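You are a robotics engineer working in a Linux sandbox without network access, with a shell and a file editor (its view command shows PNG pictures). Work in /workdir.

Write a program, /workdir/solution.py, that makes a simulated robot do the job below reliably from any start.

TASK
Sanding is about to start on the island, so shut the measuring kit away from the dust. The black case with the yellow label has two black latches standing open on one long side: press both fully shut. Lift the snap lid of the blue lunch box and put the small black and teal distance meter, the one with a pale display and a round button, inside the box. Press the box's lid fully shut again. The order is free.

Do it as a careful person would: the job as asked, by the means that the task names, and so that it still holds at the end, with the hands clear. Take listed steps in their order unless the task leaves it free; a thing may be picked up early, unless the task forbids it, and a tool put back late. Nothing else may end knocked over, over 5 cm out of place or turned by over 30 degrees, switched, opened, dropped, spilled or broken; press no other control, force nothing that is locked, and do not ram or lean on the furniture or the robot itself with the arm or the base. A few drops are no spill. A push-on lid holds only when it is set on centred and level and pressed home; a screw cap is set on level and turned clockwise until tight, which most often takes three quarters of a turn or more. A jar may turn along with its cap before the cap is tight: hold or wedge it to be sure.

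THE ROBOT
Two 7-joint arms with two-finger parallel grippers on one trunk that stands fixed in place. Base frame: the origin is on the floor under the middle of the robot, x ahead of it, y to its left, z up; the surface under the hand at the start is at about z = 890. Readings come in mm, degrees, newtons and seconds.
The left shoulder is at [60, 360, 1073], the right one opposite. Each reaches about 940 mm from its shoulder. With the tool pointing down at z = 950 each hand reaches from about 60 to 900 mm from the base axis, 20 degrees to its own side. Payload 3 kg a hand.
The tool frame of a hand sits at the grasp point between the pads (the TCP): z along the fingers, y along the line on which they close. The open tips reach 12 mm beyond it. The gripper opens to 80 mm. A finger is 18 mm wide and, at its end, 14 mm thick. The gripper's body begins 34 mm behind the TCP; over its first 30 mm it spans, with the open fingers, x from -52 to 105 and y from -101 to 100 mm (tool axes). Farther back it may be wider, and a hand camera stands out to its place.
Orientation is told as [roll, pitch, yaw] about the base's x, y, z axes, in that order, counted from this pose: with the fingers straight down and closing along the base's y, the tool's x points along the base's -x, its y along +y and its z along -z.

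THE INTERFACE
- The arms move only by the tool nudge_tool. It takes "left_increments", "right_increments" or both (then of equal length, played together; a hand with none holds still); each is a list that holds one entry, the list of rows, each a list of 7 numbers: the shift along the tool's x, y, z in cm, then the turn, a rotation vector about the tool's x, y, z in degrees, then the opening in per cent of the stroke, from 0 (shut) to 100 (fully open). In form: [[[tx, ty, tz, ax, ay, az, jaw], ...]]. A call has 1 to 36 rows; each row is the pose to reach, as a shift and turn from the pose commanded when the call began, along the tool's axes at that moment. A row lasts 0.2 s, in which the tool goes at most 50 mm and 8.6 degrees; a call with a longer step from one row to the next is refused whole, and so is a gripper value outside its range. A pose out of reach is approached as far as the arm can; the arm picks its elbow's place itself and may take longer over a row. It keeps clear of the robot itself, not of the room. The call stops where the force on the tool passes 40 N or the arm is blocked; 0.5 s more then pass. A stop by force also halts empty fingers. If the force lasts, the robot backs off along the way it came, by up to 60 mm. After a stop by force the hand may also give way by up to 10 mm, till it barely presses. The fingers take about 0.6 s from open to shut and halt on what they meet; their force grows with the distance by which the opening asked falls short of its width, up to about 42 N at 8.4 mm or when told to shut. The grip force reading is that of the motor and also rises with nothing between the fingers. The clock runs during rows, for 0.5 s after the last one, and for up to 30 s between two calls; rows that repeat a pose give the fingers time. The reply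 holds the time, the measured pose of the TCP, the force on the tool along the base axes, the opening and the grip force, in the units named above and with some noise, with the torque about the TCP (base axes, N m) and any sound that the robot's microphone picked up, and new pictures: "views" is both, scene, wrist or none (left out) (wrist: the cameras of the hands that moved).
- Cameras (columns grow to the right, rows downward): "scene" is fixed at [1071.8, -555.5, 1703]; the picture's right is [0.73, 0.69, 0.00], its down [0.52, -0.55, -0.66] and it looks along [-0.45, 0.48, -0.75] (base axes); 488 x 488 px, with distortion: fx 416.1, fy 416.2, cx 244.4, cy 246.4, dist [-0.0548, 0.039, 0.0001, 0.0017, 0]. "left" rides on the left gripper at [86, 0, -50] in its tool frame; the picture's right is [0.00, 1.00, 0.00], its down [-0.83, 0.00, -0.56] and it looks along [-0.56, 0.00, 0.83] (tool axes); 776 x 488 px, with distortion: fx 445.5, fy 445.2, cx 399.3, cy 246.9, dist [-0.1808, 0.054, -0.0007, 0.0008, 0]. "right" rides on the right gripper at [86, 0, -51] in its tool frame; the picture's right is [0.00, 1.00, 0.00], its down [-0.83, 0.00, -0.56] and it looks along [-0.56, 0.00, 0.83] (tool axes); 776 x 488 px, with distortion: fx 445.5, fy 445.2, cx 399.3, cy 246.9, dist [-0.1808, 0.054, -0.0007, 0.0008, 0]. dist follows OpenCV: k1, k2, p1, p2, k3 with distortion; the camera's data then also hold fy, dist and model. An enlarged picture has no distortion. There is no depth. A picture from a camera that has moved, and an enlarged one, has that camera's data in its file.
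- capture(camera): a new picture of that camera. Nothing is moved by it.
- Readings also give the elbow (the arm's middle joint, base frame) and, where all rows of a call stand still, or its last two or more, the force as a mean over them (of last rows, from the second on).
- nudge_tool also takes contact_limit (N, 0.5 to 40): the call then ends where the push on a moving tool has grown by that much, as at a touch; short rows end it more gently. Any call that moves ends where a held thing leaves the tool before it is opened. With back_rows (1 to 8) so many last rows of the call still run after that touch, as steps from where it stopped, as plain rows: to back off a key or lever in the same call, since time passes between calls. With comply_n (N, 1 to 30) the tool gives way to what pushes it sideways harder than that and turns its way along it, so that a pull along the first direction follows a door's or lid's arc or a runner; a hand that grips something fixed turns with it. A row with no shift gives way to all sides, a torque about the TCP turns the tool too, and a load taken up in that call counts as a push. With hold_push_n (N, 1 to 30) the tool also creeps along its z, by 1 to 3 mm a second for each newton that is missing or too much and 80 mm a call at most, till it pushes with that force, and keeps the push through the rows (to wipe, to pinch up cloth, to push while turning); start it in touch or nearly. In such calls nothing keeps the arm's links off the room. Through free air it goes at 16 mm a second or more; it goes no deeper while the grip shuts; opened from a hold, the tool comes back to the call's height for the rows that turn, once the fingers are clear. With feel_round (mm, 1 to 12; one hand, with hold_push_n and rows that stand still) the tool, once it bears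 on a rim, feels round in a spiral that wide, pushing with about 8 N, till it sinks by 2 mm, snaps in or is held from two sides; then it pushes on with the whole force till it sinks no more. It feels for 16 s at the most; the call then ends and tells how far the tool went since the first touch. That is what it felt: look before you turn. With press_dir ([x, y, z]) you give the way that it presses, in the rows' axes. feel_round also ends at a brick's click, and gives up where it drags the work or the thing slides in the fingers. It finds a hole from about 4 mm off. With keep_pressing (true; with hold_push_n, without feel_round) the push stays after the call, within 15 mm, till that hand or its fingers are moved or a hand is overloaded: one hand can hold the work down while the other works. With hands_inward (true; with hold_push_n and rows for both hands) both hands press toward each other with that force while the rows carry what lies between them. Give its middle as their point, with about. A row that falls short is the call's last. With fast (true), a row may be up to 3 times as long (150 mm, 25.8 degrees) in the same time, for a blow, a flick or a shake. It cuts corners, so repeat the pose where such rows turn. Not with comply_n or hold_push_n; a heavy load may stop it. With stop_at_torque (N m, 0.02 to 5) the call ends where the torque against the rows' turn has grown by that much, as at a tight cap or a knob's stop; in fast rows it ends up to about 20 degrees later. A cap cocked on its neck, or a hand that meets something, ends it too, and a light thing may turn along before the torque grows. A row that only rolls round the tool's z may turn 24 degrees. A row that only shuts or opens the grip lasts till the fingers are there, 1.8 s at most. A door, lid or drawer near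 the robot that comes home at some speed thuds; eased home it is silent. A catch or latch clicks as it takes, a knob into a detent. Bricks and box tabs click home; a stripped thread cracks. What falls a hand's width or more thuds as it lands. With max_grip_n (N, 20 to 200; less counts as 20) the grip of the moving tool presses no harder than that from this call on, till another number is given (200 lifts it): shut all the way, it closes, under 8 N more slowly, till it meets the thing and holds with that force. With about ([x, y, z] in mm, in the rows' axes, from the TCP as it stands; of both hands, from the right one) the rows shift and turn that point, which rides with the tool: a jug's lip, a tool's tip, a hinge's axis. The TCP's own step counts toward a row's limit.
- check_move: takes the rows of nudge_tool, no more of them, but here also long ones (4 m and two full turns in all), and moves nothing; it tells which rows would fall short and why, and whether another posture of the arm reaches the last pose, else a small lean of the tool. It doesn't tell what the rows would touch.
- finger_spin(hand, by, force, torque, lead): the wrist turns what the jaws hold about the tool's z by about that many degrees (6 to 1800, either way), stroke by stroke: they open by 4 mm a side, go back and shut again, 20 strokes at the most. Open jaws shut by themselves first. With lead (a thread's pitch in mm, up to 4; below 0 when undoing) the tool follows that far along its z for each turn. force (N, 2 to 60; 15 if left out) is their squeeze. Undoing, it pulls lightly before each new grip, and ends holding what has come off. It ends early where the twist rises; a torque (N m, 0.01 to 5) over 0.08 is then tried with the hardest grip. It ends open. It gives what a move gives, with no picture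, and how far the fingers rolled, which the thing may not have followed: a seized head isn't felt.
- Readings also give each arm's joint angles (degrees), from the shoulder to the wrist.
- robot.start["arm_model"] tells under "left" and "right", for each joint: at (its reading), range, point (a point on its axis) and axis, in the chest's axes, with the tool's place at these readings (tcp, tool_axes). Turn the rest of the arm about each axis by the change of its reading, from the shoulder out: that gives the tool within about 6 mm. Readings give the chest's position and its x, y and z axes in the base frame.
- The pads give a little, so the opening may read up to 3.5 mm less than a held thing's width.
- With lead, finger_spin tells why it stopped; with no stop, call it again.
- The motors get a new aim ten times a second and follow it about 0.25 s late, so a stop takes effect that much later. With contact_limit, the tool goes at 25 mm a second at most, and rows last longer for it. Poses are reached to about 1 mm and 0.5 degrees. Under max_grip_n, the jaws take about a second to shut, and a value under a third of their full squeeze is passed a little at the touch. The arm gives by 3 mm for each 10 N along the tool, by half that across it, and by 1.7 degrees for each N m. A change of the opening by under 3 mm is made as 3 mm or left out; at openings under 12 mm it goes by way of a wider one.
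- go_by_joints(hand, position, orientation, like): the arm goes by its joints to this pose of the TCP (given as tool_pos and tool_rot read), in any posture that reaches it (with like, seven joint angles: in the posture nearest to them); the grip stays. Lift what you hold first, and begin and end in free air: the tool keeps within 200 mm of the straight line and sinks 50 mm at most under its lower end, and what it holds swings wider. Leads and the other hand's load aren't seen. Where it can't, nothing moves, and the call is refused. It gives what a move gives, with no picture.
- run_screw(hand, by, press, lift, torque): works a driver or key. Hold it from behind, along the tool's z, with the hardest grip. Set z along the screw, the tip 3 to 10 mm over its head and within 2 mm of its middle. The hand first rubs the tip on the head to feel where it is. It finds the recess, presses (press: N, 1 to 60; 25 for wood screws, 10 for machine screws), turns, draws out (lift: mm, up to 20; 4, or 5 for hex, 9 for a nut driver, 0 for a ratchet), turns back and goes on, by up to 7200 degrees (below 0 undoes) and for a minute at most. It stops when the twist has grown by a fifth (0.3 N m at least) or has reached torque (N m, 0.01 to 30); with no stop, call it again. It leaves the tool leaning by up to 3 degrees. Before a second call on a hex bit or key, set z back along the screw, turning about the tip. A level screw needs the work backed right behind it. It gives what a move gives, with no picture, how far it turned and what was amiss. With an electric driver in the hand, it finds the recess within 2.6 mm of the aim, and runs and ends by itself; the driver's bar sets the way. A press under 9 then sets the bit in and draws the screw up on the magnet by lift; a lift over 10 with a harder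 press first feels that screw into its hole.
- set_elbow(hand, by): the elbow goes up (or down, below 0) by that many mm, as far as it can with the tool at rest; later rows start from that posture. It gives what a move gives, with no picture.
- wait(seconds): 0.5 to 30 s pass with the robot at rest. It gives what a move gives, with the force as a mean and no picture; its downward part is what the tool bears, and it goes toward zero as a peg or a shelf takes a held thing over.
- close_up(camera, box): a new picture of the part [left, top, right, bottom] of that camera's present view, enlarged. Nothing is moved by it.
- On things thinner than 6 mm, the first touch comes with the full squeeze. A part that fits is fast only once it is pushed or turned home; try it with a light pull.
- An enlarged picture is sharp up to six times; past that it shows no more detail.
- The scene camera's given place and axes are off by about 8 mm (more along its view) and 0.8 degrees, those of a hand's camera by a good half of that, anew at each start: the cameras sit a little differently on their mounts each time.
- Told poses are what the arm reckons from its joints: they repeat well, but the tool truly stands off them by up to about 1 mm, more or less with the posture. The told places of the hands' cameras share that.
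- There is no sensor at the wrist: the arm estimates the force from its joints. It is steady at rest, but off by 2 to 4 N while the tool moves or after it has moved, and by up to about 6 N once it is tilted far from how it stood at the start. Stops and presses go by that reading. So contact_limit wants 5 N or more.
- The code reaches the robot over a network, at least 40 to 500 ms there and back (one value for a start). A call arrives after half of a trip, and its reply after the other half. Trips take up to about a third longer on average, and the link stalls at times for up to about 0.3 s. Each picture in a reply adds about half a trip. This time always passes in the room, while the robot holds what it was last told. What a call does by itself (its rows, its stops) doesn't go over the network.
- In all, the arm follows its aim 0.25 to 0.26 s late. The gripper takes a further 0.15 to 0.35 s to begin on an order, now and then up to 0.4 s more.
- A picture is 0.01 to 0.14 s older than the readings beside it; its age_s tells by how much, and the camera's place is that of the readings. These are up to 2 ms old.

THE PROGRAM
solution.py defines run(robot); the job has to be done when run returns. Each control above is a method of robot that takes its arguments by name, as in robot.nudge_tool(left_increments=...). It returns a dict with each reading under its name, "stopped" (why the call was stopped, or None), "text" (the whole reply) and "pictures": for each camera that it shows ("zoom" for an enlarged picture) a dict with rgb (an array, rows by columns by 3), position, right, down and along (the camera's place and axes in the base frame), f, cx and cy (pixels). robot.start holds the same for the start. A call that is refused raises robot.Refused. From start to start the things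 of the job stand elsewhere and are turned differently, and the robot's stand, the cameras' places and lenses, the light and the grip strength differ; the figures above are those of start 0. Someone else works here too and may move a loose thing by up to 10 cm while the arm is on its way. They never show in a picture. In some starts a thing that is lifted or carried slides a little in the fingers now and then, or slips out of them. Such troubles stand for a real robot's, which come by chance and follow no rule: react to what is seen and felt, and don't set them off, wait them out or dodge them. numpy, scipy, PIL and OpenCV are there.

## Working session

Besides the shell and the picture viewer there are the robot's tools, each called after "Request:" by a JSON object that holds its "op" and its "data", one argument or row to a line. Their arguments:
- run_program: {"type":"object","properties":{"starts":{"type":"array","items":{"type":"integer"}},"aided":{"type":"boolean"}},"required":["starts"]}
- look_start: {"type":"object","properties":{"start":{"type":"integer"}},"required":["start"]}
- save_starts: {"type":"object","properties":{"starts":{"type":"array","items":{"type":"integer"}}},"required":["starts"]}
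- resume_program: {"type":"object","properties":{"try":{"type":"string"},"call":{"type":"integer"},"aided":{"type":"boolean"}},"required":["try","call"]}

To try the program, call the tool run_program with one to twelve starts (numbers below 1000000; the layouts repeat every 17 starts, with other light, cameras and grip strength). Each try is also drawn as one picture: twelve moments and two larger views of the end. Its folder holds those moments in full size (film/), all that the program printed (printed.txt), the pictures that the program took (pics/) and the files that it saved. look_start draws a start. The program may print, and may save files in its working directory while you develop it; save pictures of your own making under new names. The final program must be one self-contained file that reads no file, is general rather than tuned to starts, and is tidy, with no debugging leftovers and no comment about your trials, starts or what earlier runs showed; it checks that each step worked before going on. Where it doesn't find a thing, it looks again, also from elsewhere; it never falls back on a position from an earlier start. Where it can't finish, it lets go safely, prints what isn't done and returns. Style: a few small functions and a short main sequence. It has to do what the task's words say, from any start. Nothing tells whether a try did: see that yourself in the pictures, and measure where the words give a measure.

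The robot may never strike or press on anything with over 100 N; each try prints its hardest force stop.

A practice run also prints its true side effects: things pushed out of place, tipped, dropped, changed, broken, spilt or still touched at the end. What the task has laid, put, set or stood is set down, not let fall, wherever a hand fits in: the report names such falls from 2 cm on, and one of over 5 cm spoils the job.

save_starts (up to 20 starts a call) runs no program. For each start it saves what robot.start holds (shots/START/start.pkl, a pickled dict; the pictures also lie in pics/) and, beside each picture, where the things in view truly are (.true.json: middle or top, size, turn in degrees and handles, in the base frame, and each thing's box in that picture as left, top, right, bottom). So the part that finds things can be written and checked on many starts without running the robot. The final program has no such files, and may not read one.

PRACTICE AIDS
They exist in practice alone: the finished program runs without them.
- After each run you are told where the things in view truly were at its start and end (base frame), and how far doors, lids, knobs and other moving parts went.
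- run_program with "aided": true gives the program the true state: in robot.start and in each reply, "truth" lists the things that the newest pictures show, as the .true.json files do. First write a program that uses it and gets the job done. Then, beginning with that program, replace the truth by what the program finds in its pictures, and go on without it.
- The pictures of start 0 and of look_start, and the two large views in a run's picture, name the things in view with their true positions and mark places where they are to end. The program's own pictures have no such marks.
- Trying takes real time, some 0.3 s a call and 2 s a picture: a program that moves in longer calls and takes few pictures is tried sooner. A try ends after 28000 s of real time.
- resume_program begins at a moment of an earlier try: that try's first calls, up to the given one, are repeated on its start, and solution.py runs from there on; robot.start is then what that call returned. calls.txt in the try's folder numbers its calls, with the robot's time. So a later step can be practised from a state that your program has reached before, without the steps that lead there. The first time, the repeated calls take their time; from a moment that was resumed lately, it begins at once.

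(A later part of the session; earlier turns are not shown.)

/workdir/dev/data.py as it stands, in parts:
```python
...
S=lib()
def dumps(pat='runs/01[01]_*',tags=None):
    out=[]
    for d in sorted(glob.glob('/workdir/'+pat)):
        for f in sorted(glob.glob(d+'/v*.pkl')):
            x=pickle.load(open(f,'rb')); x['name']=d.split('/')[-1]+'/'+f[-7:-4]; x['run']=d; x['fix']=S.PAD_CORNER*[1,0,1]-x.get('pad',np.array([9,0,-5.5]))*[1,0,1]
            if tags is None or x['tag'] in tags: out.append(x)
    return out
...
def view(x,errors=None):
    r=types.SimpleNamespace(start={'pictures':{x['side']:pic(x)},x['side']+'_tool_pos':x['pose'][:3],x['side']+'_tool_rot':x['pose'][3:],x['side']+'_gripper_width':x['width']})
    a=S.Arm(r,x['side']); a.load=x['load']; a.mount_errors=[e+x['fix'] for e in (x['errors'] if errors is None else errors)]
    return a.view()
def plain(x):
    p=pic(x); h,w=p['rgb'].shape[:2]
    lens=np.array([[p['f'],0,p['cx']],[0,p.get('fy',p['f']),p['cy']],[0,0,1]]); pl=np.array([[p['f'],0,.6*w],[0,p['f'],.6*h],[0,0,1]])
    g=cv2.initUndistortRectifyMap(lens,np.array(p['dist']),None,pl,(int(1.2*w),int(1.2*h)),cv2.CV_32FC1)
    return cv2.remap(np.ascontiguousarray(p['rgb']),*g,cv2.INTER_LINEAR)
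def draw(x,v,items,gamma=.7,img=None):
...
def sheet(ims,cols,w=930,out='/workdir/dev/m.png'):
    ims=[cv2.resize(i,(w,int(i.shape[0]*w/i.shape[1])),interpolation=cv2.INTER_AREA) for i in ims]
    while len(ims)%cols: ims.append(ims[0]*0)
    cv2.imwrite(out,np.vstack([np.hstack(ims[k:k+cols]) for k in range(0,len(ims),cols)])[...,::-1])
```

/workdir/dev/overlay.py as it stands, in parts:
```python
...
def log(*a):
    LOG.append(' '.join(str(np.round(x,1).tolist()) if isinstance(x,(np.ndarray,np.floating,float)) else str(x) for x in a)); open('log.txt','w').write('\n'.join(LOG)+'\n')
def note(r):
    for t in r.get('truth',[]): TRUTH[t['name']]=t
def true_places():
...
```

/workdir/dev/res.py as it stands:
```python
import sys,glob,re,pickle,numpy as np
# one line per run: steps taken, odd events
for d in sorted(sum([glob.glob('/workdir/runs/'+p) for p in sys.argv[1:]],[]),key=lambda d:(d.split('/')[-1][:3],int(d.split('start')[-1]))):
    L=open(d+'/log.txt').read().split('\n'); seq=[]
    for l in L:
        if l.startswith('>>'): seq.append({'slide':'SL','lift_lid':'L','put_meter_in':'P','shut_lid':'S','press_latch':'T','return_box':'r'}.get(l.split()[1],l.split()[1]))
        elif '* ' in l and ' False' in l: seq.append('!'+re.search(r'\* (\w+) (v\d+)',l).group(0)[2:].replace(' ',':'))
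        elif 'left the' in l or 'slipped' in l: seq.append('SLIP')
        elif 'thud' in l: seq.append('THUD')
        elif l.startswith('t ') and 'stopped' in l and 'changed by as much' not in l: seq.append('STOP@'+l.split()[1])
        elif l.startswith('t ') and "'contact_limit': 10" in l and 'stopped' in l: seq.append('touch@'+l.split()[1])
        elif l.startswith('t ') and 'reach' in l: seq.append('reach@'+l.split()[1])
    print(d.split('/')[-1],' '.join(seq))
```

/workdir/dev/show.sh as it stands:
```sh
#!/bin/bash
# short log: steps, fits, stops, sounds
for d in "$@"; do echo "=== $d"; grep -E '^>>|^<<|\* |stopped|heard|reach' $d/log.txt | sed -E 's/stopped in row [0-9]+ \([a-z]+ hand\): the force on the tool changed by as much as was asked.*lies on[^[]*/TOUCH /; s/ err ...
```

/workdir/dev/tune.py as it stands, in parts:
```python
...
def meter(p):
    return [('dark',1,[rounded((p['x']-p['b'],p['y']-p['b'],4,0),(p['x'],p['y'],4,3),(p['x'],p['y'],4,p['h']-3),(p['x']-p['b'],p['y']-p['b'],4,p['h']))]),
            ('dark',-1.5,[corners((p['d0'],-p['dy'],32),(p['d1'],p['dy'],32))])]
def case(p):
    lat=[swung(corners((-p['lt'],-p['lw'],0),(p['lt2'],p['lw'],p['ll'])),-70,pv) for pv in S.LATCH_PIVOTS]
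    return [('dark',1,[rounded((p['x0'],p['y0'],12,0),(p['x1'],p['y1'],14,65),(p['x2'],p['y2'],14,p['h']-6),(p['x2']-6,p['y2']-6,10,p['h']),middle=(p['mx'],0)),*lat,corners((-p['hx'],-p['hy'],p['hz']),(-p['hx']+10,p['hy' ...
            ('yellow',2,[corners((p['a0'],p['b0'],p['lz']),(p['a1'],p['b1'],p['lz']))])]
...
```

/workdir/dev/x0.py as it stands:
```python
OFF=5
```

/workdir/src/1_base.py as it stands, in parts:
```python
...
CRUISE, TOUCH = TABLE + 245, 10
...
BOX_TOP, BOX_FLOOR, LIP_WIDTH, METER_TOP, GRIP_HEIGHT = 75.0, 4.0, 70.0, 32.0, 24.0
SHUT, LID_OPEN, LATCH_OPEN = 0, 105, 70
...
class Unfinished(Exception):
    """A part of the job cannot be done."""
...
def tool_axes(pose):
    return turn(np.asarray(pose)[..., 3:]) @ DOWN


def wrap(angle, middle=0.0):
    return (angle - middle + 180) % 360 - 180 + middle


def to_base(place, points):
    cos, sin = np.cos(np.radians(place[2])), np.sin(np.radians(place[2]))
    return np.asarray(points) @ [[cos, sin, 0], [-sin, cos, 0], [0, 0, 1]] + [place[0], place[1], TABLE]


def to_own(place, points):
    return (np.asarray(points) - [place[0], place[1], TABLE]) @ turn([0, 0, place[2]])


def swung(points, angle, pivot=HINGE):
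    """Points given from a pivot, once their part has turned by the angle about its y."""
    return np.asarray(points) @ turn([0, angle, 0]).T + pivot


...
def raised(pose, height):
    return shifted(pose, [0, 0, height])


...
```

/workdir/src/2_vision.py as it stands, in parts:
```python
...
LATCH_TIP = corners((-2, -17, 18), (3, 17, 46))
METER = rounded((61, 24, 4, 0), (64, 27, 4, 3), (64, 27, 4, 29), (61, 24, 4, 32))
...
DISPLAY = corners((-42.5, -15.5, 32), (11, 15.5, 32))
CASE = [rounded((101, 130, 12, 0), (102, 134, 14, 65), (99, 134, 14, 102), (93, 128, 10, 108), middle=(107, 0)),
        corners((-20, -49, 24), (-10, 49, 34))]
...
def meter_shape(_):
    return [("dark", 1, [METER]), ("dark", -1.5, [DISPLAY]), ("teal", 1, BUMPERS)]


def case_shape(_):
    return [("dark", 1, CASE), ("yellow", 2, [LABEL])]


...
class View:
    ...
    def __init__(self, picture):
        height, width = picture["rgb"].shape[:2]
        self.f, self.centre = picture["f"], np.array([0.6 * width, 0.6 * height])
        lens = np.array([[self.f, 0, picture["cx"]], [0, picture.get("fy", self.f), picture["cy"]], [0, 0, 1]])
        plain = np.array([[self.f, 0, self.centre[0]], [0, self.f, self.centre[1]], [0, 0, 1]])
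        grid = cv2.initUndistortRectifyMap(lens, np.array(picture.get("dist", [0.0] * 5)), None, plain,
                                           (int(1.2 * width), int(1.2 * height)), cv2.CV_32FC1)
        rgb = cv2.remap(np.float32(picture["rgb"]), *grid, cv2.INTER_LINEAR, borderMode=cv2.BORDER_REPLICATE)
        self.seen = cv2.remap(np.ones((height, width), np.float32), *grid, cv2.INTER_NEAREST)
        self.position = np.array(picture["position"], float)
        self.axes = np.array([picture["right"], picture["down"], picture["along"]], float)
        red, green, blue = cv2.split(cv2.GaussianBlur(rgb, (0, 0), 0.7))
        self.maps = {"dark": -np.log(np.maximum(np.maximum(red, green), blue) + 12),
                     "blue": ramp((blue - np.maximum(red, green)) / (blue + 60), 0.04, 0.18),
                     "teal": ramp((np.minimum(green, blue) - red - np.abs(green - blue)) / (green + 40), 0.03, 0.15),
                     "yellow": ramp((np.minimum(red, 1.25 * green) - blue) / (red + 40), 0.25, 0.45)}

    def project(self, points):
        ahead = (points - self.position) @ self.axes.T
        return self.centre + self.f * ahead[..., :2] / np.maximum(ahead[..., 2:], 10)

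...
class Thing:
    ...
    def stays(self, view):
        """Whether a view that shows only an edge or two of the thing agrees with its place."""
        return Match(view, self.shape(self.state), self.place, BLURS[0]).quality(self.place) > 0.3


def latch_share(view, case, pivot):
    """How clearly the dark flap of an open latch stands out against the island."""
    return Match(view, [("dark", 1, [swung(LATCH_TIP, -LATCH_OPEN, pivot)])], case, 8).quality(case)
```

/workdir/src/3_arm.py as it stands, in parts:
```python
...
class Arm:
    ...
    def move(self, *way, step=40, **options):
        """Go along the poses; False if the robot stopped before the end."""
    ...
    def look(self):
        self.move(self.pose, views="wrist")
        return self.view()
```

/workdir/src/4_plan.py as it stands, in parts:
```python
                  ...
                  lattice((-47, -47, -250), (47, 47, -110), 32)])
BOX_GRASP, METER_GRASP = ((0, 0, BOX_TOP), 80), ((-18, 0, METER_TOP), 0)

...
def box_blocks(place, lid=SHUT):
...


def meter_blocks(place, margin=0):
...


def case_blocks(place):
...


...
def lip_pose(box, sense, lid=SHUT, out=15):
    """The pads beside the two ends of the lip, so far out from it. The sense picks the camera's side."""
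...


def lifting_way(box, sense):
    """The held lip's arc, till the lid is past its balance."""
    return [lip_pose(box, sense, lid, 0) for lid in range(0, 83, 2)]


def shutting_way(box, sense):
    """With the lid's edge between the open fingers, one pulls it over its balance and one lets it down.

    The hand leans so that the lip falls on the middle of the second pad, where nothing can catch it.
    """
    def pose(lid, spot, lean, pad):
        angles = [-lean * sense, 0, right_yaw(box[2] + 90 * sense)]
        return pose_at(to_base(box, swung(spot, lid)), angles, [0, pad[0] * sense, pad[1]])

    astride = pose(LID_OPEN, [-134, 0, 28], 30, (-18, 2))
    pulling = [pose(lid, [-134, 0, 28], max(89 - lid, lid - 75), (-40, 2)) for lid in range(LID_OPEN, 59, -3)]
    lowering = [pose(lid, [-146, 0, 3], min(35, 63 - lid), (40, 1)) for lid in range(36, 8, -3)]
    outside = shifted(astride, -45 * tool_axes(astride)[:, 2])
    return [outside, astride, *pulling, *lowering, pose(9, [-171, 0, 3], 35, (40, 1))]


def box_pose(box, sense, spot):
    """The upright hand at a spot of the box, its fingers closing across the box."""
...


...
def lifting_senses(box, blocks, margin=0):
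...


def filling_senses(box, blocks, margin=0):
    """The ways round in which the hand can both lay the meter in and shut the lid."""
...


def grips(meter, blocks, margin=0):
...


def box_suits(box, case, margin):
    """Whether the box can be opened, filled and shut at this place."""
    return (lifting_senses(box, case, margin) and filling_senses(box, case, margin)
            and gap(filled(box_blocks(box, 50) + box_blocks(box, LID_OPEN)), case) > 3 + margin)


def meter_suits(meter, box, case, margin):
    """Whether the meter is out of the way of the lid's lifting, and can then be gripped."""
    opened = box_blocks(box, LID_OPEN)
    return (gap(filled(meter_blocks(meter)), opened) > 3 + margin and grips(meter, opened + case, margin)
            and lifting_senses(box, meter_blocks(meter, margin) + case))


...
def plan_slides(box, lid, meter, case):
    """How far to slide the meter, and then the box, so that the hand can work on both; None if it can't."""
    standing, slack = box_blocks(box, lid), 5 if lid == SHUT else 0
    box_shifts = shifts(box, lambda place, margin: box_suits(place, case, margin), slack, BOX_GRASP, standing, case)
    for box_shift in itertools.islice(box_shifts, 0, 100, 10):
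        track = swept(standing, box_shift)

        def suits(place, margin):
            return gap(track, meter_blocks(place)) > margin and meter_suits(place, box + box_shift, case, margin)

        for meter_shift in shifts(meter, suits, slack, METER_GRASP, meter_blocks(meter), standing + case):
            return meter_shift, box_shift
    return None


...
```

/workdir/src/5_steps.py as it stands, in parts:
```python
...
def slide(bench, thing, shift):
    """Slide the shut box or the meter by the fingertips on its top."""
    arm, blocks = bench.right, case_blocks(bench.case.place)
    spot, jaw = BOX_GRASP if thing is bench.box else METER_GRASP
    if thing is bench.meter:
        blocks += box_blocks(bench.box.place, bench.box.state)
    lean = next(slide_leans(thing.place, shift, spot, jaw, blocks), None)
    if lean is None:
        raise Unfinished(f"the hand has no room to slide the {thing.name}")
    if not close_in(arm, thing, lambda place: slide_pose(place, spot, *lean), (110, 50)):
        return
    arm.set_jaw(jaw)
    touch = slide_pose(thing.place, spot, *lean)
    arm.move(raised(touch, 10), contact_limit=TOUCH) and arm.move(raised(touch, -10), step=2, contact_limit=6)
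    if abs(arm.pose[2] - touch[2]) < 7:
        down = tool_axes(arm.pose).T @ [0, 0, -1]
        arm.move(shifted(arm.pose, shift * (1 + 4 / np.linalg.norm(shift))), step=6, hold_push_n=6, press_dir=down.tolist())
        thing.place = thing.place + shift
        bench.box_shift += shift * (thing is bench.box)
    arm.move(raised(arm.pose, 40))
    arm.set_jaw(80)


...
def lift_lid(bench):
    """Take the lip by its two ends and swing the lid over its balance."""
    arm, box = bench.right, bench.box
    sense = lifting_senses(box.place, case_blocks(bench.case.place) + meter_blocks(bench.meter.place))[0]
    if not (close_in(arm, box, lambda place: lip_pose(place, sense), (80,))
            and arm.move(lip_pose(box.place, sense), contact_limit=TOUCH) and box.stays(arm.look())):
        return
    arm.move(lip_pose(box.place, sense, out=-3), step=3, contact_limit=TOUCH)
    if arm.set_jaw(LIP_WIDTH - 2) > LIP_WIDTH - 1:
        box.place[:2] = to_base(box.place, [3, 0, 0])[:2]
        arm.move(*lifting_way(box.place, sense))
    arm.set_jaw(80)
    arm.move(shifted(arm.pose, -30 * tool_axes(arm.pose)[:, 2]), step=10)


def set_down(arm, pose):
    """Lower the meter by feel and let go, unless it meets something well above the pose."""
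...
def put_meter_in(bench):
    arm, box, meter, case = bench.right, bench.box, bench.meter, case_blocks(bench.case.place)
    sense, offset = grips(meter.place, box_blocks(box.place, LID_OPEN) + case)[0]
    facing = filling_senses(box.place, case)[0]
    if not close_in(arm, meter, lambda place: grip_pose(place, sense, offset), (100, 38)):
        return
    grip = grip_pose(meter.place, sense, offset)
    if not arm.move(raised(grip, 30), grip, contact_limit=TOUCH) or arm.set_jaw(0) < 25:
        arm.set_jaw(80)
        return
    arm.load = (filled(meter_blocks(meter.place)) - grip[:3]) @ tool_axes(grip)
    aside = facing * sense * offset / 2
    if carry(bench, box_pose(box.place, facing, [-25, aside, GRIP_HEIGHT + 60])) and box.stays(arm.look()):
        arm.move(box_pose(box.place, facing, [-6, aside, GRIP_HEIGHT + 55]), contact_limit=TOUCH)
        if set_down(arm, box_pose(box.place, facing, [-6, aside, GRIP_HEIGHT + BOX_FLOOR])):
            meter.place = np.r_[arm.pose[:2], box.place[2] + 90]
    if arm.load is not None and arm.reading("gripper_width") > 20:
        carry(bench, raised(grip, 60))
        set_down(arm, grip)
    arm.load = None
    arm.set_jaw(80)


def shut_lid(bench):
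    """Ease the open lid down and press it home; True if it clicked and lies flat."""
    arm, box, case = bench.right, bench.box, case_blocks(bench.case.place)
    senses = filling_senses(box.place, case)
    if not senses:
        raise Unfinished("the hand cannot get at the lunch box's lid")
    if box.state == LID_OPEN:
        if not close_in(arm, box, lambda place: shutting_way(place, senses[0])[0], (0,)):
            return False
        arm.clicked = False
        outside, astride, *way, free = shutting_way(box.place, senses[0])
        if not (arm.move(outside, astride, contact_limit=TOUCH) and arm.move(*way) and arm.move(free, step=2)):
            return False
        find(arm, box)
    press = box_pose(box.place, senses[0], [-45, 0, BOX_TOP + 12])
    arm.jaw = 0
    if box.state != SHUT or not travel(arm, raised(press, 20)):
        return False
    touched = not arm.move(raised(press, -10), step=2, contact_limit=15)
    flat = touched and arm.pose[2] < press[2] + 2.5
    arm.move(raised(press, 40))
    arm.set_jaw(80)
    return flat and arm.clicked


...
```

```bash
cd /workdir && python - <<'E'
def sub(f,a,b,n=1):
    s=open(f).read(); assert s.count(a)==n,(f,a,s.count(a)); open(f,'w').write(s.replace(a,b))
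V,P,T='src/2_vision.py','src/4_plan.py','src/5_steps.py'
sub(V,'''red + 40), 0.25, 0.45)}
''','''red + 40), 0.25, 0.45)}
        self.maps["black"] = self.maps["dark"] - 1.2 * self.maps["blue"]
''')
sub(V,'[("dark", 1, [METER]), ("dark", -1.5, [DISPLAY])','[("black", 1, [METER]), ("black", -1.5, [DISPLAY])')
sub(V,'[("dark", 1, CASE)','[("black", 1, CASE)')
sub(V,'[("dark", 1, [swung(LATCH_TIP','[("black", 1, [swung(LATCH_TIP')
sub(P,'max(89 - lid, lid - 75)','np.interp(lid, [60, 75, LID_OPEN], [29, 14, 30])')
sub(P,'''    """The held lip's arc, till the lid is past its balance."""
    return [lip_pose(box, sense, lid, 0) for lid in range(0, 83, 2)]
''','''    """The held lip's arc, till the lid is past its balance. It draws back the box that the fingers nudged."""
    return [lip_pose(np.r_[to_base(box, [3 - lid / 16, 0, 0])[:2], box[2]], sense, lid, 0) for lid in range(0, 83, 2)]
''')
sub(T,'''        box.place[:2] = to_base(box.place, [3, 0, 0])[:2]
''','')
sub(P,'5 if lid == SHUT else 0','5 if lid == SHUT else MARGINS[-1]')
sub(P,'''BOX_GRASP, METER_GRASP =''','''MARGINS = (8, 0, -5)
BOX_GRASP, METER_GRASP =''')
sub(P,'''def box_suits(''','''def roomiest(choices, place, blocks):
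    """The first of the choices that leave the hand the most room."""
    for margin in MARGINS:
        for choice in choices(place, blocks, margin):
            return choice
    raise Unfinished("the hand has no room to work")


def box_suits(''')
sub(P,'and lifting_senses(box, meter_blocks(meter, margin) + case))','and lifting_senses(box, meter_blocks(meter, margin) + case, min(margin, 0)))')
sub(T,'lifting_senses(box.place, case_blocks(bench.case.place) + meter_blocks(bench.meter.place))[0]','roomiest(lifting_senses, box.place, case_blocks(bench.case.place) + meter_blocks(bench.meter.place))')
sub(T,'grips(meter.place, box_blocks(box.place, LID_OPEN) + case)[0]','roomiest(grips, meter.place, box_blocks(box.place, LID_OPEN) + case)')
sub(T,'filling_senses(box.place, case)[0]','roomiest(filling_senses, box.place, case)')
sub(T,'''    senses = filling_senses(box.place, case)
    if not senses:
        raise Unfinished("the hand cannot get at the lunch box's lid")
''','''    sense = roomiest(filling_senses, box.place, case)
''')
sub(T,'senses[0]','sense',3)
sub(T,'''    aside = facing * sense * offset / 2
    if carry(bench, box_pose(box.place, facing, [-25, aside, GRIP_HEIGHT + 60])) and box.stays(arm.look()):
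        arm.move(box_pose(box.place, facing, [-6, aside, GRIP_HEIGHT + 55]), contact_limit=TOUCH)
        if set_down(arm, box_pose(box.place, facing, [-6, aside, GRIP_HEIGHT + BOX_FLOOR])):
            meter.place = np.r_[arm.pose[:2], box.place[2] + 90]
''','''    laid = box_pose(box.place, facing, [-6, facing * sense * offset / 2, GRIP_HEIGHT + BOX_FLOOR])
    if carry(bench, raised(laid, 54)):
        set_down(arm, laid)
    meter.place = np.r_[arm.pose[:2], arm.pose[5] + 90 - 90 * sense]
''')
sub(T,'(110, 50)):','(45,)):')
E
cat > dev/slip.py <<'E'

# ======== emulated slip
import random
_carry=carry; SLIPPED=[]
def carry(bench,goal):
    if SLIPPED: return _carry(bench,goal)
    SLIPPED.append(1); arm=bench.right; play=arm.play
    def drop(poses,**kw):
        d=np.hypot(*(poses[:,:2]-goal[:2]).T); want=random.SystemRandom().uniform(*SLIP_AT); k=int(np.argmax(d<want)) if (d<want).any() else len(d)-1
        poses=poses[:k+2]
        start, axes = arm.pose, tool_axes(arm.pose)
        turns = Rotation.from_matrix(axes.T @ tool_axes(poses)).as_rotvec(degrees=True)
        jaw=np.zeros(len(poses)); jaw[max(k-2,0):]=85
        arm.reply=arm.robot.nudge_tool(right_increments=[np.c_[(poses[:, :3] - start[:3]) @ axes / 10, turns, jaw].tolist()],views='both')
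        arm.reply['stopped']='slip'; arm.reply['right_gripper_width']=0.0; note(arm.reply); t=true_places()
        print('DROP',round(want),'rel',np.round(to_own(t['box'],[*t['meter'][:2],t['meter_z']])).tolist(),'yaw',round(wrap(t['meter'][2]-t['box'][2])),'tilt',t['meter_tilt'],'lid',t['lid'])
        log('>> DROP')
    arm.play=drop
    try: return _carry(bench,goal)
    finally: del arm.play
def shut_latches(bench): pass
E
echo "SLIP_AT=(30,130)" > dev/x0.py
dev/build.sh dev/overlay.py dev/x0.py dev/slip.py; cd dev; python plan.py
```

```text
956 solution.py
0 box [0. 0.] meter [0. 0.] lift [1, -1] fill [1, -1] grip (1, 0) 5 low 13 latch [[0], [0]] 0.1
1 box [0. 0.] meter [0. 0.] lift [-1] fill [1, -1] grip (1, 0) 10 low 17 latch [[0], [0]] 0.1
2 box [0. 0.] meter [0. 0.] lift [1, -1] fill [1, -1] grip (1, 0) 5 low 16 latch [[0], [0]] 0.1
3 box [0. 0.] meter [0. 0.] lift [1, -1] fill [1, -1] grip (-1, 0) 10 low 15 latch [[0], [0]] 0.1
4 box [0. 0.] meter [-120.   30.] lift [1, -1] fill [1, -1] grip (1, 0) 6 low 15 latch [[0], [0]] 2.8
5 box [0. 0.] meter [-15. -15.] lift [1, -1] fill [1] grip (1, 0) 10 low 11 latch [[0], [0]] 0.3
6 box [0. 0.] meter [0. 0.] lift [1] fill [-1, 1] grip (1, -15) 4 low 18 latch [[0], [0]] 0.3
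7 box [0. 0.] meter [0. 0.] lift [1] fill [-1, 1] grip (1, 0) 5 low 14 latch [[0], [0]] 0.1
8 box [0. 0.] meter [0. 0.] lift [1, -1] fill [-1, 1] grip (-1, 0) 7 low None latch [[0], [0]] 0.7
9 box [0. 0.] meter [0. 0.] lift [1, -1] fill [1, -1] grip (1, 0) 10 low 24 latch [[0], [0]] 0.2
10 box [0. 0.] meter [0. 0.] lift [1] fill [1, -1] grip (-1, 0) 8 low 16 latch [[0], [0]] 0.2
11 box [0. 0.] meter [-30. -15.] lift [1, -1] fill [1] grip (-1, 0) 10 low 11 latch [[0], [0]] 0.5
12 box [0. 0.] meter [0. 0.] lift [1, -1] fill [1] grip (-1, 0) 5 low 15 latch [[0], [0]] 0.1
13 box [0. 0.] meter [0. 0.] lift [1, -1] fill [1] grip (-1, 0) 8 low 16 latch [[0], [0]] 0.2
14 box [0. 0.] meter [0. 0.] lift [1, -1] fill [-1, 1] grip (1, 0) 5 low None latch [[0], [0]] 0.7
15 box [0. 0.] meter [ 90. -60.] lift [1, -1] fill [-1] grip (1, 0) 5 low 15 latch [[0], [0]] 1.0
16 box [0. 0.] meter [0. 0.] lift [1, -1] fill [1] grip (-1, 0) 10 low 15 latch [[0], [0]] 0.1
```

Request:
{"op": "run_program", "data": {
  "starts": [5,11,12,13,14,15,16],
  "aided": true
}}

```text
start 5: the program ran to its end; ended at 177 s after 76 calls; force stops 0; side effects: none; picture: runs/022_start5/film.png
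truly, at the start (base frame, mm): laser case left latch middle [673.0, 271.0, 942.0], turned to 70.0 degrees (shut 0.0, open 70.0); laser case right latch middle [673.0, 109.0, 942.0], turned to 70.0 degrees (shut 0.0, open 70.0); lunch box lid middle [793.0, -187.0, 957.0], turned to -0.0 degrees (shut 0.0, open 105.0); distance meter middle [613.0, -215.0, 906.0], turned 18.0 degrees; lunch box middle [796.0, -188.0, 911.0], turned -108.0 degrees; distance meter measure button middle [641.0, -206.0, 926.0], slid to -0.0 (shut 0.0, open 4.0); laser case lid middle [800.0, 190.0, 986.0], turned to -0.0 degrees (shut 0.0, open 105.0)
truly, at the end (base frame, mm): laser case left latch middle [673.0, 271.0, 942.0], turned to 70.0 degrees (shut 0.0, open 70.0); laser case right latch middle [673.0, 109.0, 942.0], turned to 70.0 degrees (shut 0.0, open 70.0); lunch box lid middle [792.0, -190.0, 957.0], turned to -0.0 degrees (shut 0.0, open 105.0); distance meter middle [640.0, -184.0, 906.0], turned -10.0 degrees; lunch box middle [794.0, -191.0, 911.0], turned -107.0 degrees; distance meter measure button middle [669.0, -190.0, 926.0], slid to -0.0 (shut 0.0, open 4.0)
truly, parts that move: laser case left latch turns from 0 (shut) to 70 (open) degrees: 70 at the start, 70 to 70 on the way, 70 at the end; laser case right latch turns from 0 (shut) to 70 (open) degrees: 70 at the start, 70 to 70 on the way, 70 at the end; lunch box lid turns from 0 (shut) to 105 (open) degrees: -0 at the start, -0 to 105 on the way, -0 at the end; distance meter measure button slides from 0 (shut) to 4 (open) mm: -0 at the start, -0 to -0 on the way, -0 at the end; laser case lid turns from 0 (shut) to 105 (open) degrees: -0 at the start, -0 to -0 on the way, -0 at the end; third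 gable blank hole mark slides from 0 (shut) to 9 (open) mm: 0 at the start, 0 to 0 on the way, 0 at the end
DROP 35 rel [-56.0, -60.0, 59.0] yaw 70 tilt 0 lid 105.0

start 11: the program ran to its end; ended at 205 s after 88 calls; force stops 0; side effects: none; picture: runs/022_start11/film.png
truly, at the start (base frame, mm): laser case left latch middle [673.0, 221.0, 942.0], turned to 70.0 degrees (shut 0.0, open 70.0); laser case right latch middle [673.0, 59.0, 942.0], turned to 70.0 degrees (shut 0.0, open 70.0); lunch box lid middle [769.0, -118.0, 957.0], turned to -0.0 degrees (shut 0.0, open 105.0); distance meter middle [730.0, -282.0, 906.0], turned -167.0 degrees; lunch box middle [772.0, -118.0, 911.0], turned -93.0 degrees; distance meter measure button middle [701.0, -289.0, 926.0], slid to -0.0 (shut 0.0, open 4.0); laser case lid middle [800.0, 140.0, 986.0], turned to -0.0 degrees (shut 0.0, open 105.0)
truly, at the end (base frame, mm): laser case left latch middle [673.0, 221.0, 942.0], turned to 70.0 degrees (shut 0.0, open 70.0); laser case right latch middle [673.0, 59.0, 942.0], turned to 70.0 degrees (shut 0.0, open 70.0); lunch box lid middle [773.0, -120.0, 957.0], turned to -0.0 degrees (shut 0.0, open 105.0); lunch box middle [775.0, -120.0, 911.0], turned -94.0 degrees
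truly, parts that move: laser case left latch turns from 0 (shut) to 70 (open) degrees: 70 at the start, 70 to 70 on the way, 70 at the end; laser case right latch turns from 0 (shut) to 70 (open) degrees: 70 at the start, 70 to 70 on the way, 70 at the end; lunch box lid turns from 0 (shut) to 105 (open) degrees: -0 at the start, -0 to 105 on the way, -0 at the end; distance meter measure button slides from 0 (shut) to 4 (open) mm: -0 at the start, -0 to -0 on the way, -0 at the end; laser case lid turns from 0 (shut) to 105 (open) degrees: -0 at the start, -0 to -0 on the way, -0 at the end; third gable blank hole mark slides from 0 (shut) to 9 (open) mm: 0 at the start, 0 to 0 on the way, 0 at the end; yellow tape measure hook slides from 0 (shut) to 75 (open) mm: -0 at the start, -0 to -0 on the way, -0 at the end
DROP 98 rel [-46.0, -171.0, 16.0] yaw -159 tilt 0 lid 105.0

start 12: the program ran to its end; ended at 175 s after 70 calls; force stops 0; side effects: distance meter was dropped, not set down; distance meter was let fall 21 cm into its place; picture: runs/022_start12/film.png
truly, at the start (base frame, mm): laser case left latch middle [673.0, 221.0, 942.0], turned to 70.0 degrees (shut 0.0, open 70.0); laser case right latch middle [673.0, 59.0, 942.0], turned to 70.0 degrees (shut 0.0, open 70.0); lunch box lid middle [754.0, -284.0, 957.0], turned to -0.0 degrees (shut 0.0, open 105.0); distance meter middle [560.0, -74.0, 906.0], turned -96.0 degrees; lunch box middle [756.0, -286.0, 911.0], turned -142.0 degrees; laser case lid middle [800.0, 140.0, 986.0], turned to -0.0 degrees (shut 0.0, open 105.0); laser case middle [786.0, 140.0, 922.0], turned -90.0 degrees; distance meter measure button middle [557.0, -104.0, 926.0], slid to -0.0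 (shut 0.0, open 4.0)
truly, at the end (base frame, mm): laser case left latch middle [673.0, 221.0, 942.0], turned to 70.0 degrees (shut 0.0, open 70.0); laser case right latch middle [673.0, 59.0, 942.0], turned to 70.0 degrees (shut 0.0, open 70.0); lunch box lid middle [755.0, -284.0, 957.0], turned to -0.0 degrees (shut 0.0, open 105.0); distance meter middle [770.0, -315.0, 915.0], turned -143.0 degrees; lunch box middle [757.0, -286.0, 911.0], turned -143.0 degrees
truly, parts that move: laser case left latch turns from 0 (shut) to 70 (open) degrees: 70 at the start, 70 to 70 on the way, 70 at the end; laser case right latch turns from 0 (shut) to 70 (open) degrees: 70 at the start, 70 to 70 on the way, 70 at the end; lunch box lid turns from 0 (shut) to 105 (open) degrees: -0 at the start, -0 to 105 on the way, -0 at the end; laser case lid turns from 0 (shut) to 105 (open) degrees: -0 at the start, -0 to -0 on the way, -0 at the end; distance meter measure button slides from 0 (shut) to 4 (open) mm: -0 at the start, -0 to -0 on the way, -0 at the end; third gable blank hole mark slides from 0 (shut) to 9 (open) mm: 0 at the start, 0 to 0 on the way, 0 at the end; yellow tape measure hook slides from 0 (shut) to 75 (open) mm: -0 at the start, -0 to -0 on the way, -0 at the end; first island cupboard left door turns from 0 (shut) to 88 (open) degrees: 0 at the start, 0 to 0 on the way, 0 at the end
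DROP 30 rel [32.0, -6.0, 25.0] yaw -90 tilt 175 lid 105.0

start 13: the program ran to its end; ended at 208 s after 88 calls; force stops 0; side effects: none; picture: runs/022_start13/film.png
truly, at the start (base frame, mm): laser case left latch middle [673.0, 221.0, 942.0], turned to 70.0 degrees (shut 0.0, open 70.0); laser case right latch middle [673.0, 59.0, 942.0], turned to 70.0 degrees (shut 0.0, open 70.0); lunch box lid middle [774.0, -297.0, 957.0], turned to -0.0 degrees (shut 0.0, open 105.0); distance meter middle [594.0, -53.0, 906.0], turned -68.0 degrees; lunch box middle [775.0, -299.0, 911.0], turned -150.0 degrees; laser case lid middle [800.0, 140.0, 986.0], turned to -0.0 degrees (shut 0.0, open 105.0); distance meter measure button middle [605.0, -81.0, 926.0], slid to -0.0 (shut 0.0, open 4.0); laser case middle [786.0, 140.0, 922.0], turned -90.0 degrees
truly, at the end (base frame, mm): laser case left latch middle [673.0, 221.0, 942.0], turned to 70.0 degrees (shut 0.0, open 70.0); laser case right latch middle [673.0, 59.0, 942.0], turned to 70.0 degrees (shut 0.0, open 70.0); lunch box lid middle [771.0, -294.0, 957.0], turned to -0.0 degrees (shut 0.0, open 105.0); distance meter middle [754.0, -301.0, 910.0], turned -150.0 degrees; lunch box middle [772.0, -296.0, 911.0], turned -150.0 degrees; distance meter measure button middle [728.0, -316.0, 930.0], slid to -0.0 (shut 0.0, open 4.0)
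truly, parts that move: laser case left latch turns from 0 (shut) to 70 (open) degrees: 70 at the start, 70 to 70 on the way, 70 at the end; laser case right latch turns from 0 (shut) to 70 (open) degrees: 70 at the start, 70 to 70 on the way, 70 at the end; lunch box lid turns from 0 (shut) to 105 (open) degrees: -0 at the start, -0 to 105 on the way, -0 at the end; laser case lid turns from 0 (shut) to 105 (open) degrees: -0 at the start, -0 to -0 on the way, -0 at the end; distance meter measure button slides from 0 (shut) to 4 (open) mm: -0 at the start, -0 to -0 on the way, -0 at the end; third gable blank hole mark slides from 0 (shut) to 9 (open) mm: 0 at the start, 0 to 0 on the way, 0 at the end; yellow tape measure hook slides from 0 (shut) to 75 (open) mm: -0 at the start, -0 to -0 on the way, -0 at the end; first island cupboard left door turns from 0 (shut) to 88 (open) degrees: 0 at the start, 0 to 0 on the way, 0 at the end
DROP 103 rel [-145.0, -15.0, 16.0] yaw -52 tilt 0 lid 105.0

start 14: the program ran to its end; ended at 143 s after 57 calls; force stops 0; side effects: distance meter was dropped, not set down; distance meter was let fall 18 cm into its place; picture: runs/022_start14/film.png
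truly, at the start (base frame, mm): laser case left latch middle [673.0, 221.0, 942.0], turned to 70.0 degrees (shut 0.0, open 70.0); laser case right latch middle [673.0, 59.0, 942.0], turned to 70.0 degrees (shut 0.0, open 70.0); lunch box lid middle [788.0, -394.0, 957.0], turned to -0.0 degrees (shut 0.0, open 105.0); distance meter middle [758.0, -112.0, 906.0], turned 52.0 degrees; lunch box middle [788.0, -391.0, 911.0], turned -5.0 degrees; laser case lid middle [800.0, 140.0, 986.0], turned to -0.0 degrees (shut 0.0, open 105.0); laser case middle [786.0, 140.0, 922.0], turned -90.0 degrees; distance meter measure button middle [776.0, -88.0, 926.0], slid to -0.0 (shut 0.0, open 4.0)
truly, at the end (base frame, mm): laser case left latch middle [673.0, 221.0, 942.0], turned to 70.0 degrees (shut 0.0, open 70.0); laser case right latch middle [673.0, 59.0, 942.0], turned to 70.0 degrees (shut 0.0, open 70.0); lunch box lid middle [790.0, -393.0, 957.0], turned to -0.0 degrees (shut 0.0, open 105.0); distance meter middle [797.0, -382.0, 915.0], turned -17.0 degrees; lunch box middle [791.0, -391.0, 911.0], turned -6.0 degrees
truly, parts that move: laser case left latch turns from 0 (shut) to 70 (open) degrees: 70 at the start, 70 to 70 on the way, 70 at the end; laser case right latch turns from 0 (shut) to 70 (open) degrees: 70 at the start, 70 to 70 on the way, 70 at the end; lunch box lid turns from 0 (shut) to 105 (open) degrees: -0 at the start, -0 to 105 on the way, -0 at the end; laser case lid turns from 0 (shut) to 105 (open) degrees: -0 at the start, -0 to -0 on the way, -0 at the end; distance meter measure button slides from 0 (shut) to 4 (open) mm: -0 at the start, -0 to 1.3 on the way, 1.3 at the end; third gable blank hole mark slides from 0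 (shut) to 9 (open) mm: 0 at the start, 0 to 0 on the way, 0 at the end; yellow tape measure hook slides from 0 (shut) to 75 (open) mm: -0 at the start, -0 to -0 on the way, -0 at the end
DROP 40 rel [8.0, -4.0, 25.0] yaw -100 tilt 175 lid 105.0

start 15: the program ran to its end; ended at 175 s after 75 calls; force stops 0; side effects: distance meter was dropped, not set down; distance meter was let fall 22 cm into its place; picture: runs/022_start15/film.png
truly, at the start (base frame, mm): laser case left latch middle [673.0, 171.0, 942.0], turned to 70.0 degrees (shut 0.0, open 70.0); laser case right latch middle [673.0, 9.0, 942.0], turned to 70.0 degrees (shut 0.0, open 70.0); lunch box lid middle [640.0, -333.0, 957.0], turned to -0.0 degrees (shut 0.0, open 105.0); distance meter middle [707.0, -126.0, 906.0], turned 46.0 degrees; lunch box middle [639.0, -330.0, 911.0], turned 23.0 degrees; laser case lid middle [800.0, 90.0, 986.0], turned to -0.0 degrees (shut 0.0, open 105.0); laser case middle [786.0, 90.0, 922.0], turned -90.0 degrees
truly, at the end (base frame, mm): laser case left latch middle [673.0, 171.0, 942.0], turned to 70.0 degrees (shut 0.0, open 70.0); laser case right latch middle [673.0, 9.0, 942.0], turned to 70.0 degrees (shut 0.0, open 70.0); lunch box lid middle [640.0, -333.0, 957.0], turned to -0.0 degrees (shut 0.0, open 105.0); distance meter middle [630.0, -300.0, 910.0], turned 26.0 degrees; lunch box middle [638.0, -331.0, 911.0], turned 25.0 degrees; distance meter measure button middle [657.0, -287.0, 930.0], slid to -0.0 (shut 0.0, open 4.0)
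truly, parts that move: laser case left latch turns from 0 (shut) to 70 (open) degrees: 70 at the start, 70 to 70 on the way, 70 at the end; laser case right latch turns from 0 (shut) to 70 (open) degrees: 70 at the start, 70 to 70 on the way, 70 at the end; lunch box lid turns from 0 (shut) to 105 (open) degrees: -0 at the start, -0 to 105 on the way, -0 at the end; laser case lid turns from 0 (shut) to 105 (open) degrees: -0 at the start, -0 to -0 on the way, -0 at the end; distance meter measure button slides from 0 (shut) to 4 (open) mm: -0 at the start, -0 to -0 on the way, -0 at the end; third gable blank hole mark slides from 0 (shut) to 9 (open) mm: 0 at the start, 0 to 0 on the way, 0 at the end
DROP 115 rel [31.0, -5.0, 20.0] yaw -88 tilt 0 lid 105.0

start 16: the program ran to its end; ended at 146 s after 55 calls; force stops 0; side effects: distance meter was dropped, not set down; distance meter was let fall 21 cm into its place; picture: runs/022_start16/film.png
truly, at the start (base frame, mm): laser case left latch middle [673.0, 171.0, 942.0], turned to 70.0 degrees (shut 0.0, open 70.0); laser case right latch middle [673.0, 9.0, 942.0], turned to 70.0 degrees (shut 0.0, open 70.0); lunch box lid middle [664.0, -397.0, 957.0], turned to -0.0 degrees (shut 0.0, open 105.0); distance meter middle [664.0, -194.0, 906.0], turned -56.0 degrees; lunch box middle [665.0, -399.0, 911.0], turned -156.0 degrees; distance meter measure button middle [681.0, -219.0, 926.0], slid to -0.0 (shut 0.0, open 4.0); laser case lid middle [800.0, 90.0, 986.0], turned to -0.0 degrees (shut 0.0, open 105.0); laser case middle [786.0, 90.0, 922.0], turned -90.0 degrees
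truly, at the end (base frame, mm): laser case left latch middle [673.0, 171.0, 942.0], turned to 70.0 degrees (shut 0.0, open 70.0); laser case right latch middle [673.0, 9.0, 942.0], turned to 70.0 degrees (shut 0.0, open 70.0); lunch box lid middle [666.0, -398.0, 957.0], turned to -0.0 degrees (shut 0.0, open 105.0); distance meter middle [694.0, -388.0, 910.0], turned -149.0 degrees; lunch box middle [667.0, -400.0, 911.0], turned -157.0 degrees
truly, parts that move: laser case left latch turns from 0 (shut) to 70 (open) degrees: 70 at the start, 70 to 70 on the way, 70 at the end; laser case right latch turns from 0 (shut) to 70 (open) degrees: 70 at the start, 70 to 70 on the way, 70 at the end; lunch box lid turns from 0 (shut) to 105 (open) degrees: -0 at the start, -0 to 105 on the way, -0 at the end; distance meter measure button slides from 0 (shut) to 4 (open) mm: -0 at the start, -0 to -0 on the way, -0 at the end; laser case lid turns from 0 (shut) to 105 (open) degrees: -0 at the start, -0 to -0 on the way, -0 at the end; third gable blank hole mark slides from 0 (shut) to 9 (open) mm: 0 at the start, 0 to 0 on the way, 0 at the end; first island cupboard left door turns from 0 (shut) to 88 (open) degrees: 0 at the start, 0 to 0 on the way, 0 at the end
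DROP 58 rel [-1.0, 31.0, 20.0] yaw -82 tilt 0 lid 105.0
```

```bash
cd /workdir && python dev/res.py '022_*'; for s in 5 12 14; do W=170 dev/show.sh runs/022_start$s | sed -n '/DROP/,/shut_lid/p'; done; cd dev; python - <<'E'
from data import *
ims=[]
for s in (5,12,14):
    D=dumps('runs/022_start%d'%s); k=max(i for i,x in enumerate(D) if x['tag'].startswith('put'))
    for x in D[k+1:k+3]: ims.append(draw(x,view(x),[]))
sheet(ims,3,520)
E
```

```text
022_start5 SL L P DROP S S r
022_start11 SL L P DROP P S r
022_start12 L P !confirm:v11 P DROP !spot:v19 S r
022_start13 L P DROP SL P S r
022_start14 L P DROP !spot:v13 S r
022_start15 SL !confirm:v6 SL L P DROP S r
022_start16 L P DROP S r
>> DROP
   * spot v16 box True [795.6, -194.0, -17.3] 105 ERR [-0.1, -4.2, 0.8] [(31.7, 0.61, 105), (31.7, 0.61, 105), (9.1, 0.22, 0), (9.0, 0.23, 0)]
   * spot v17 meter True [734.5, -225.8, 55.8] None ERR [9.2, -4.8, 3.8] [(2.9, 0.24, None), (1.7, 0.11, None)]
   * spot v18 meter True [730.9, -236.6, 54.9] None ERR [-1.6, -8.8, 2.9] [(2.7, 0.2, None), (2.7, 0.2, None), (1.8, 0.12, None)]
>> shut_lid []
>> DROP
   * spot v17 box True [758.3, -289.0, 307.2] 105 ERR [2.4, -0.2, 0.2] [(42.0, 0.81, 105), (41.9, 0.81, 105), (18.0, 0.43, 0), (17.8, 0.43, 0)]
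   * spot v18 meter True [1011.5, -633.5, 39.4] None ERR [-1.0, 398.4, -177.6] [(19.9, 0.25, None), (2.8, 0.22, None), (2.1, 0.15, None), (2.0, 0.15, None)]
   * spot v19 meter False [1011.5, -633.5, 39.4] None ERR [-1.0, 398.4, -177.6] [(8.0, 0.12, None)]
   * spot v20 meter True [775.5, -316.8, 32.4] None ERR [-3.1, 3.4, 175.4] [(14.5, 0.25, None), (14.4, 0.25, None), (8.6, 0.28, None)]
   * spot v21 meter True [769.4, -315.8, 216.2] None ERR [1.1, -1.1, -0.9] [(5.5, 0.34, None), (5.5, 0.34, None), (5.5, 0.34, None), (5.5, 0.34, None)]
>> shut_lid []
>> DROP
   * spot v12 box True [790.3, -388.1, 83.2] 105 ERR [0.8, 0.7, -0.8] [(37.3, 0.75, 105), (37.3, 0.76, 105), (16.8, 0.43, 0), (16.7, 0.43, 0)]
   * spot v13 meter False [786.6, -395.5, -6.0] None ERR [-5.0, -16.5, 10.0] [(2.5, 0.16, None), (2.5, 0.16, None), (2.5, 0.16, None)]
   * spot v14 meter True [794.8, -383.1, 343.5] None ERR [-0.6, -2.4, -0.5] [(19.8, 0.31, None), (19.8, 0.31, None), (19.8, 0.31, None), (19.8, 0.31, None)]
   * spot v15 meter True [795.2, -383.1, 164.9] None ERR [-0.2, -2.2, -179.1] [(3.8, 0.24, None), (3.8, 0.24, None), (3.8, 0.24, None), (3.8, 0.23, None)]
>> shut_lid []
```

View /workdir/dev/m.png

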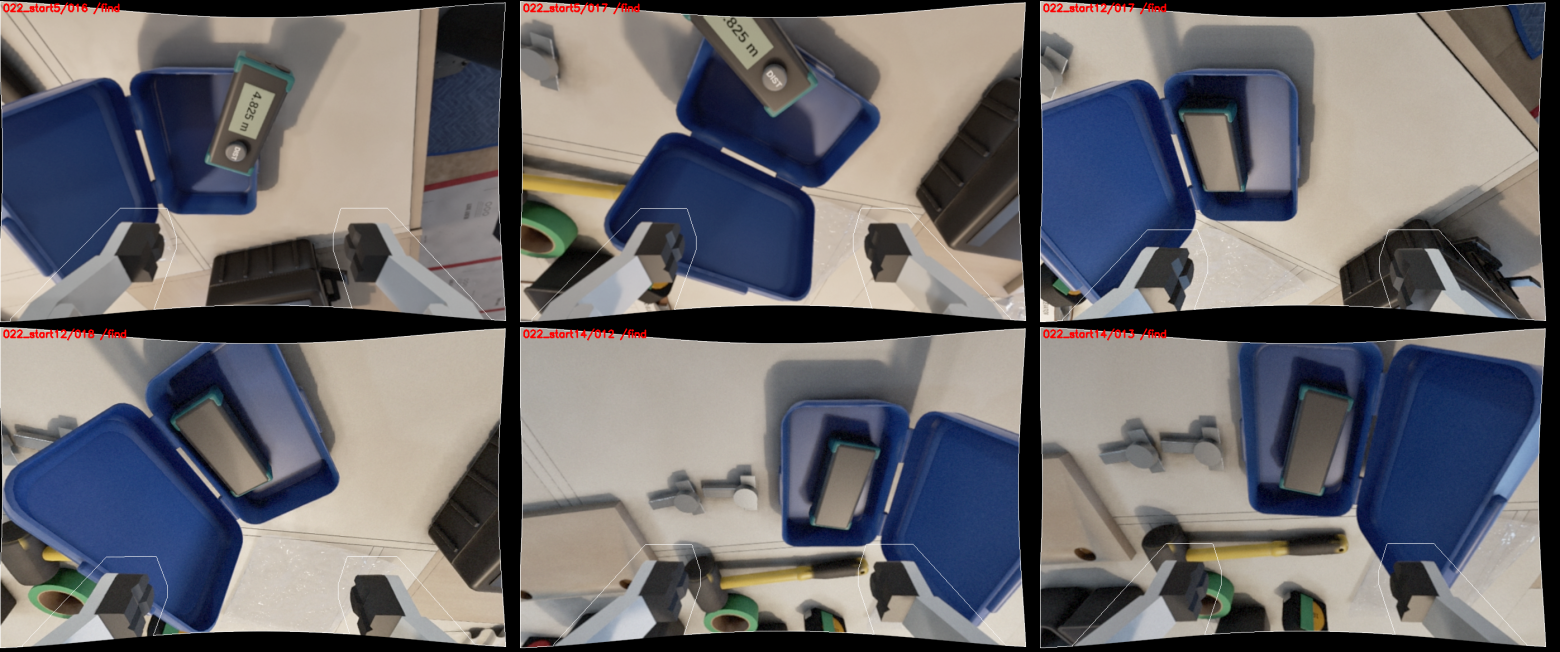

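```bash
cd /workdir/dev; python - <<'E'
from data import *
ims=[]
for run,ks in (('022_start5',(2,5,6,8,13,14)),('021_start5',(5,15,21))):
    D={int(x['name'][-3:]):x for x in dumps('runs/'+run)}
    for k in ks:
        x=D[k]; v=view(x); im=plain(x); c=v.project(S.to_base(x['truth']['meter'],[-15,0,32])); r=int(70*v.f/np.linalg.norm(v.position-S.to_base(x['truth']['meter'],[0,0,32])))
        im=cv2.getRectSubPix(im,(2*r,2*r),tuple(map(float,c))); im=cv2.resize(im,(240,240)); cv2.putText(im,x['name'],(3,15),0,.5,(255,0,0),1); ims.append(im)
sheet(ims,6,240)
E
grep -n "heard" ../runs/022_start5/log.txt | cut -c1-200
```

```text
99:t 131.9 r n 13 aim [733.3, -171.6, 987.5, -35.0, 0.0, 71.2] err [1.0, -1.4, -13.4] F [0.4, 1.2, 2.3] w 79.9 0.8 J7 -11.3   ['heard: click']
100:t 135.1 r n 13 aim [702.7, -249.9, 1135.0, 0.0, 0.0, 71.2] err [-0.1, -0.8, -1.3] F [-0.2, 1.6, 0.8] w 79.9 0.0 J7 -59.4   ['heard: click']
```

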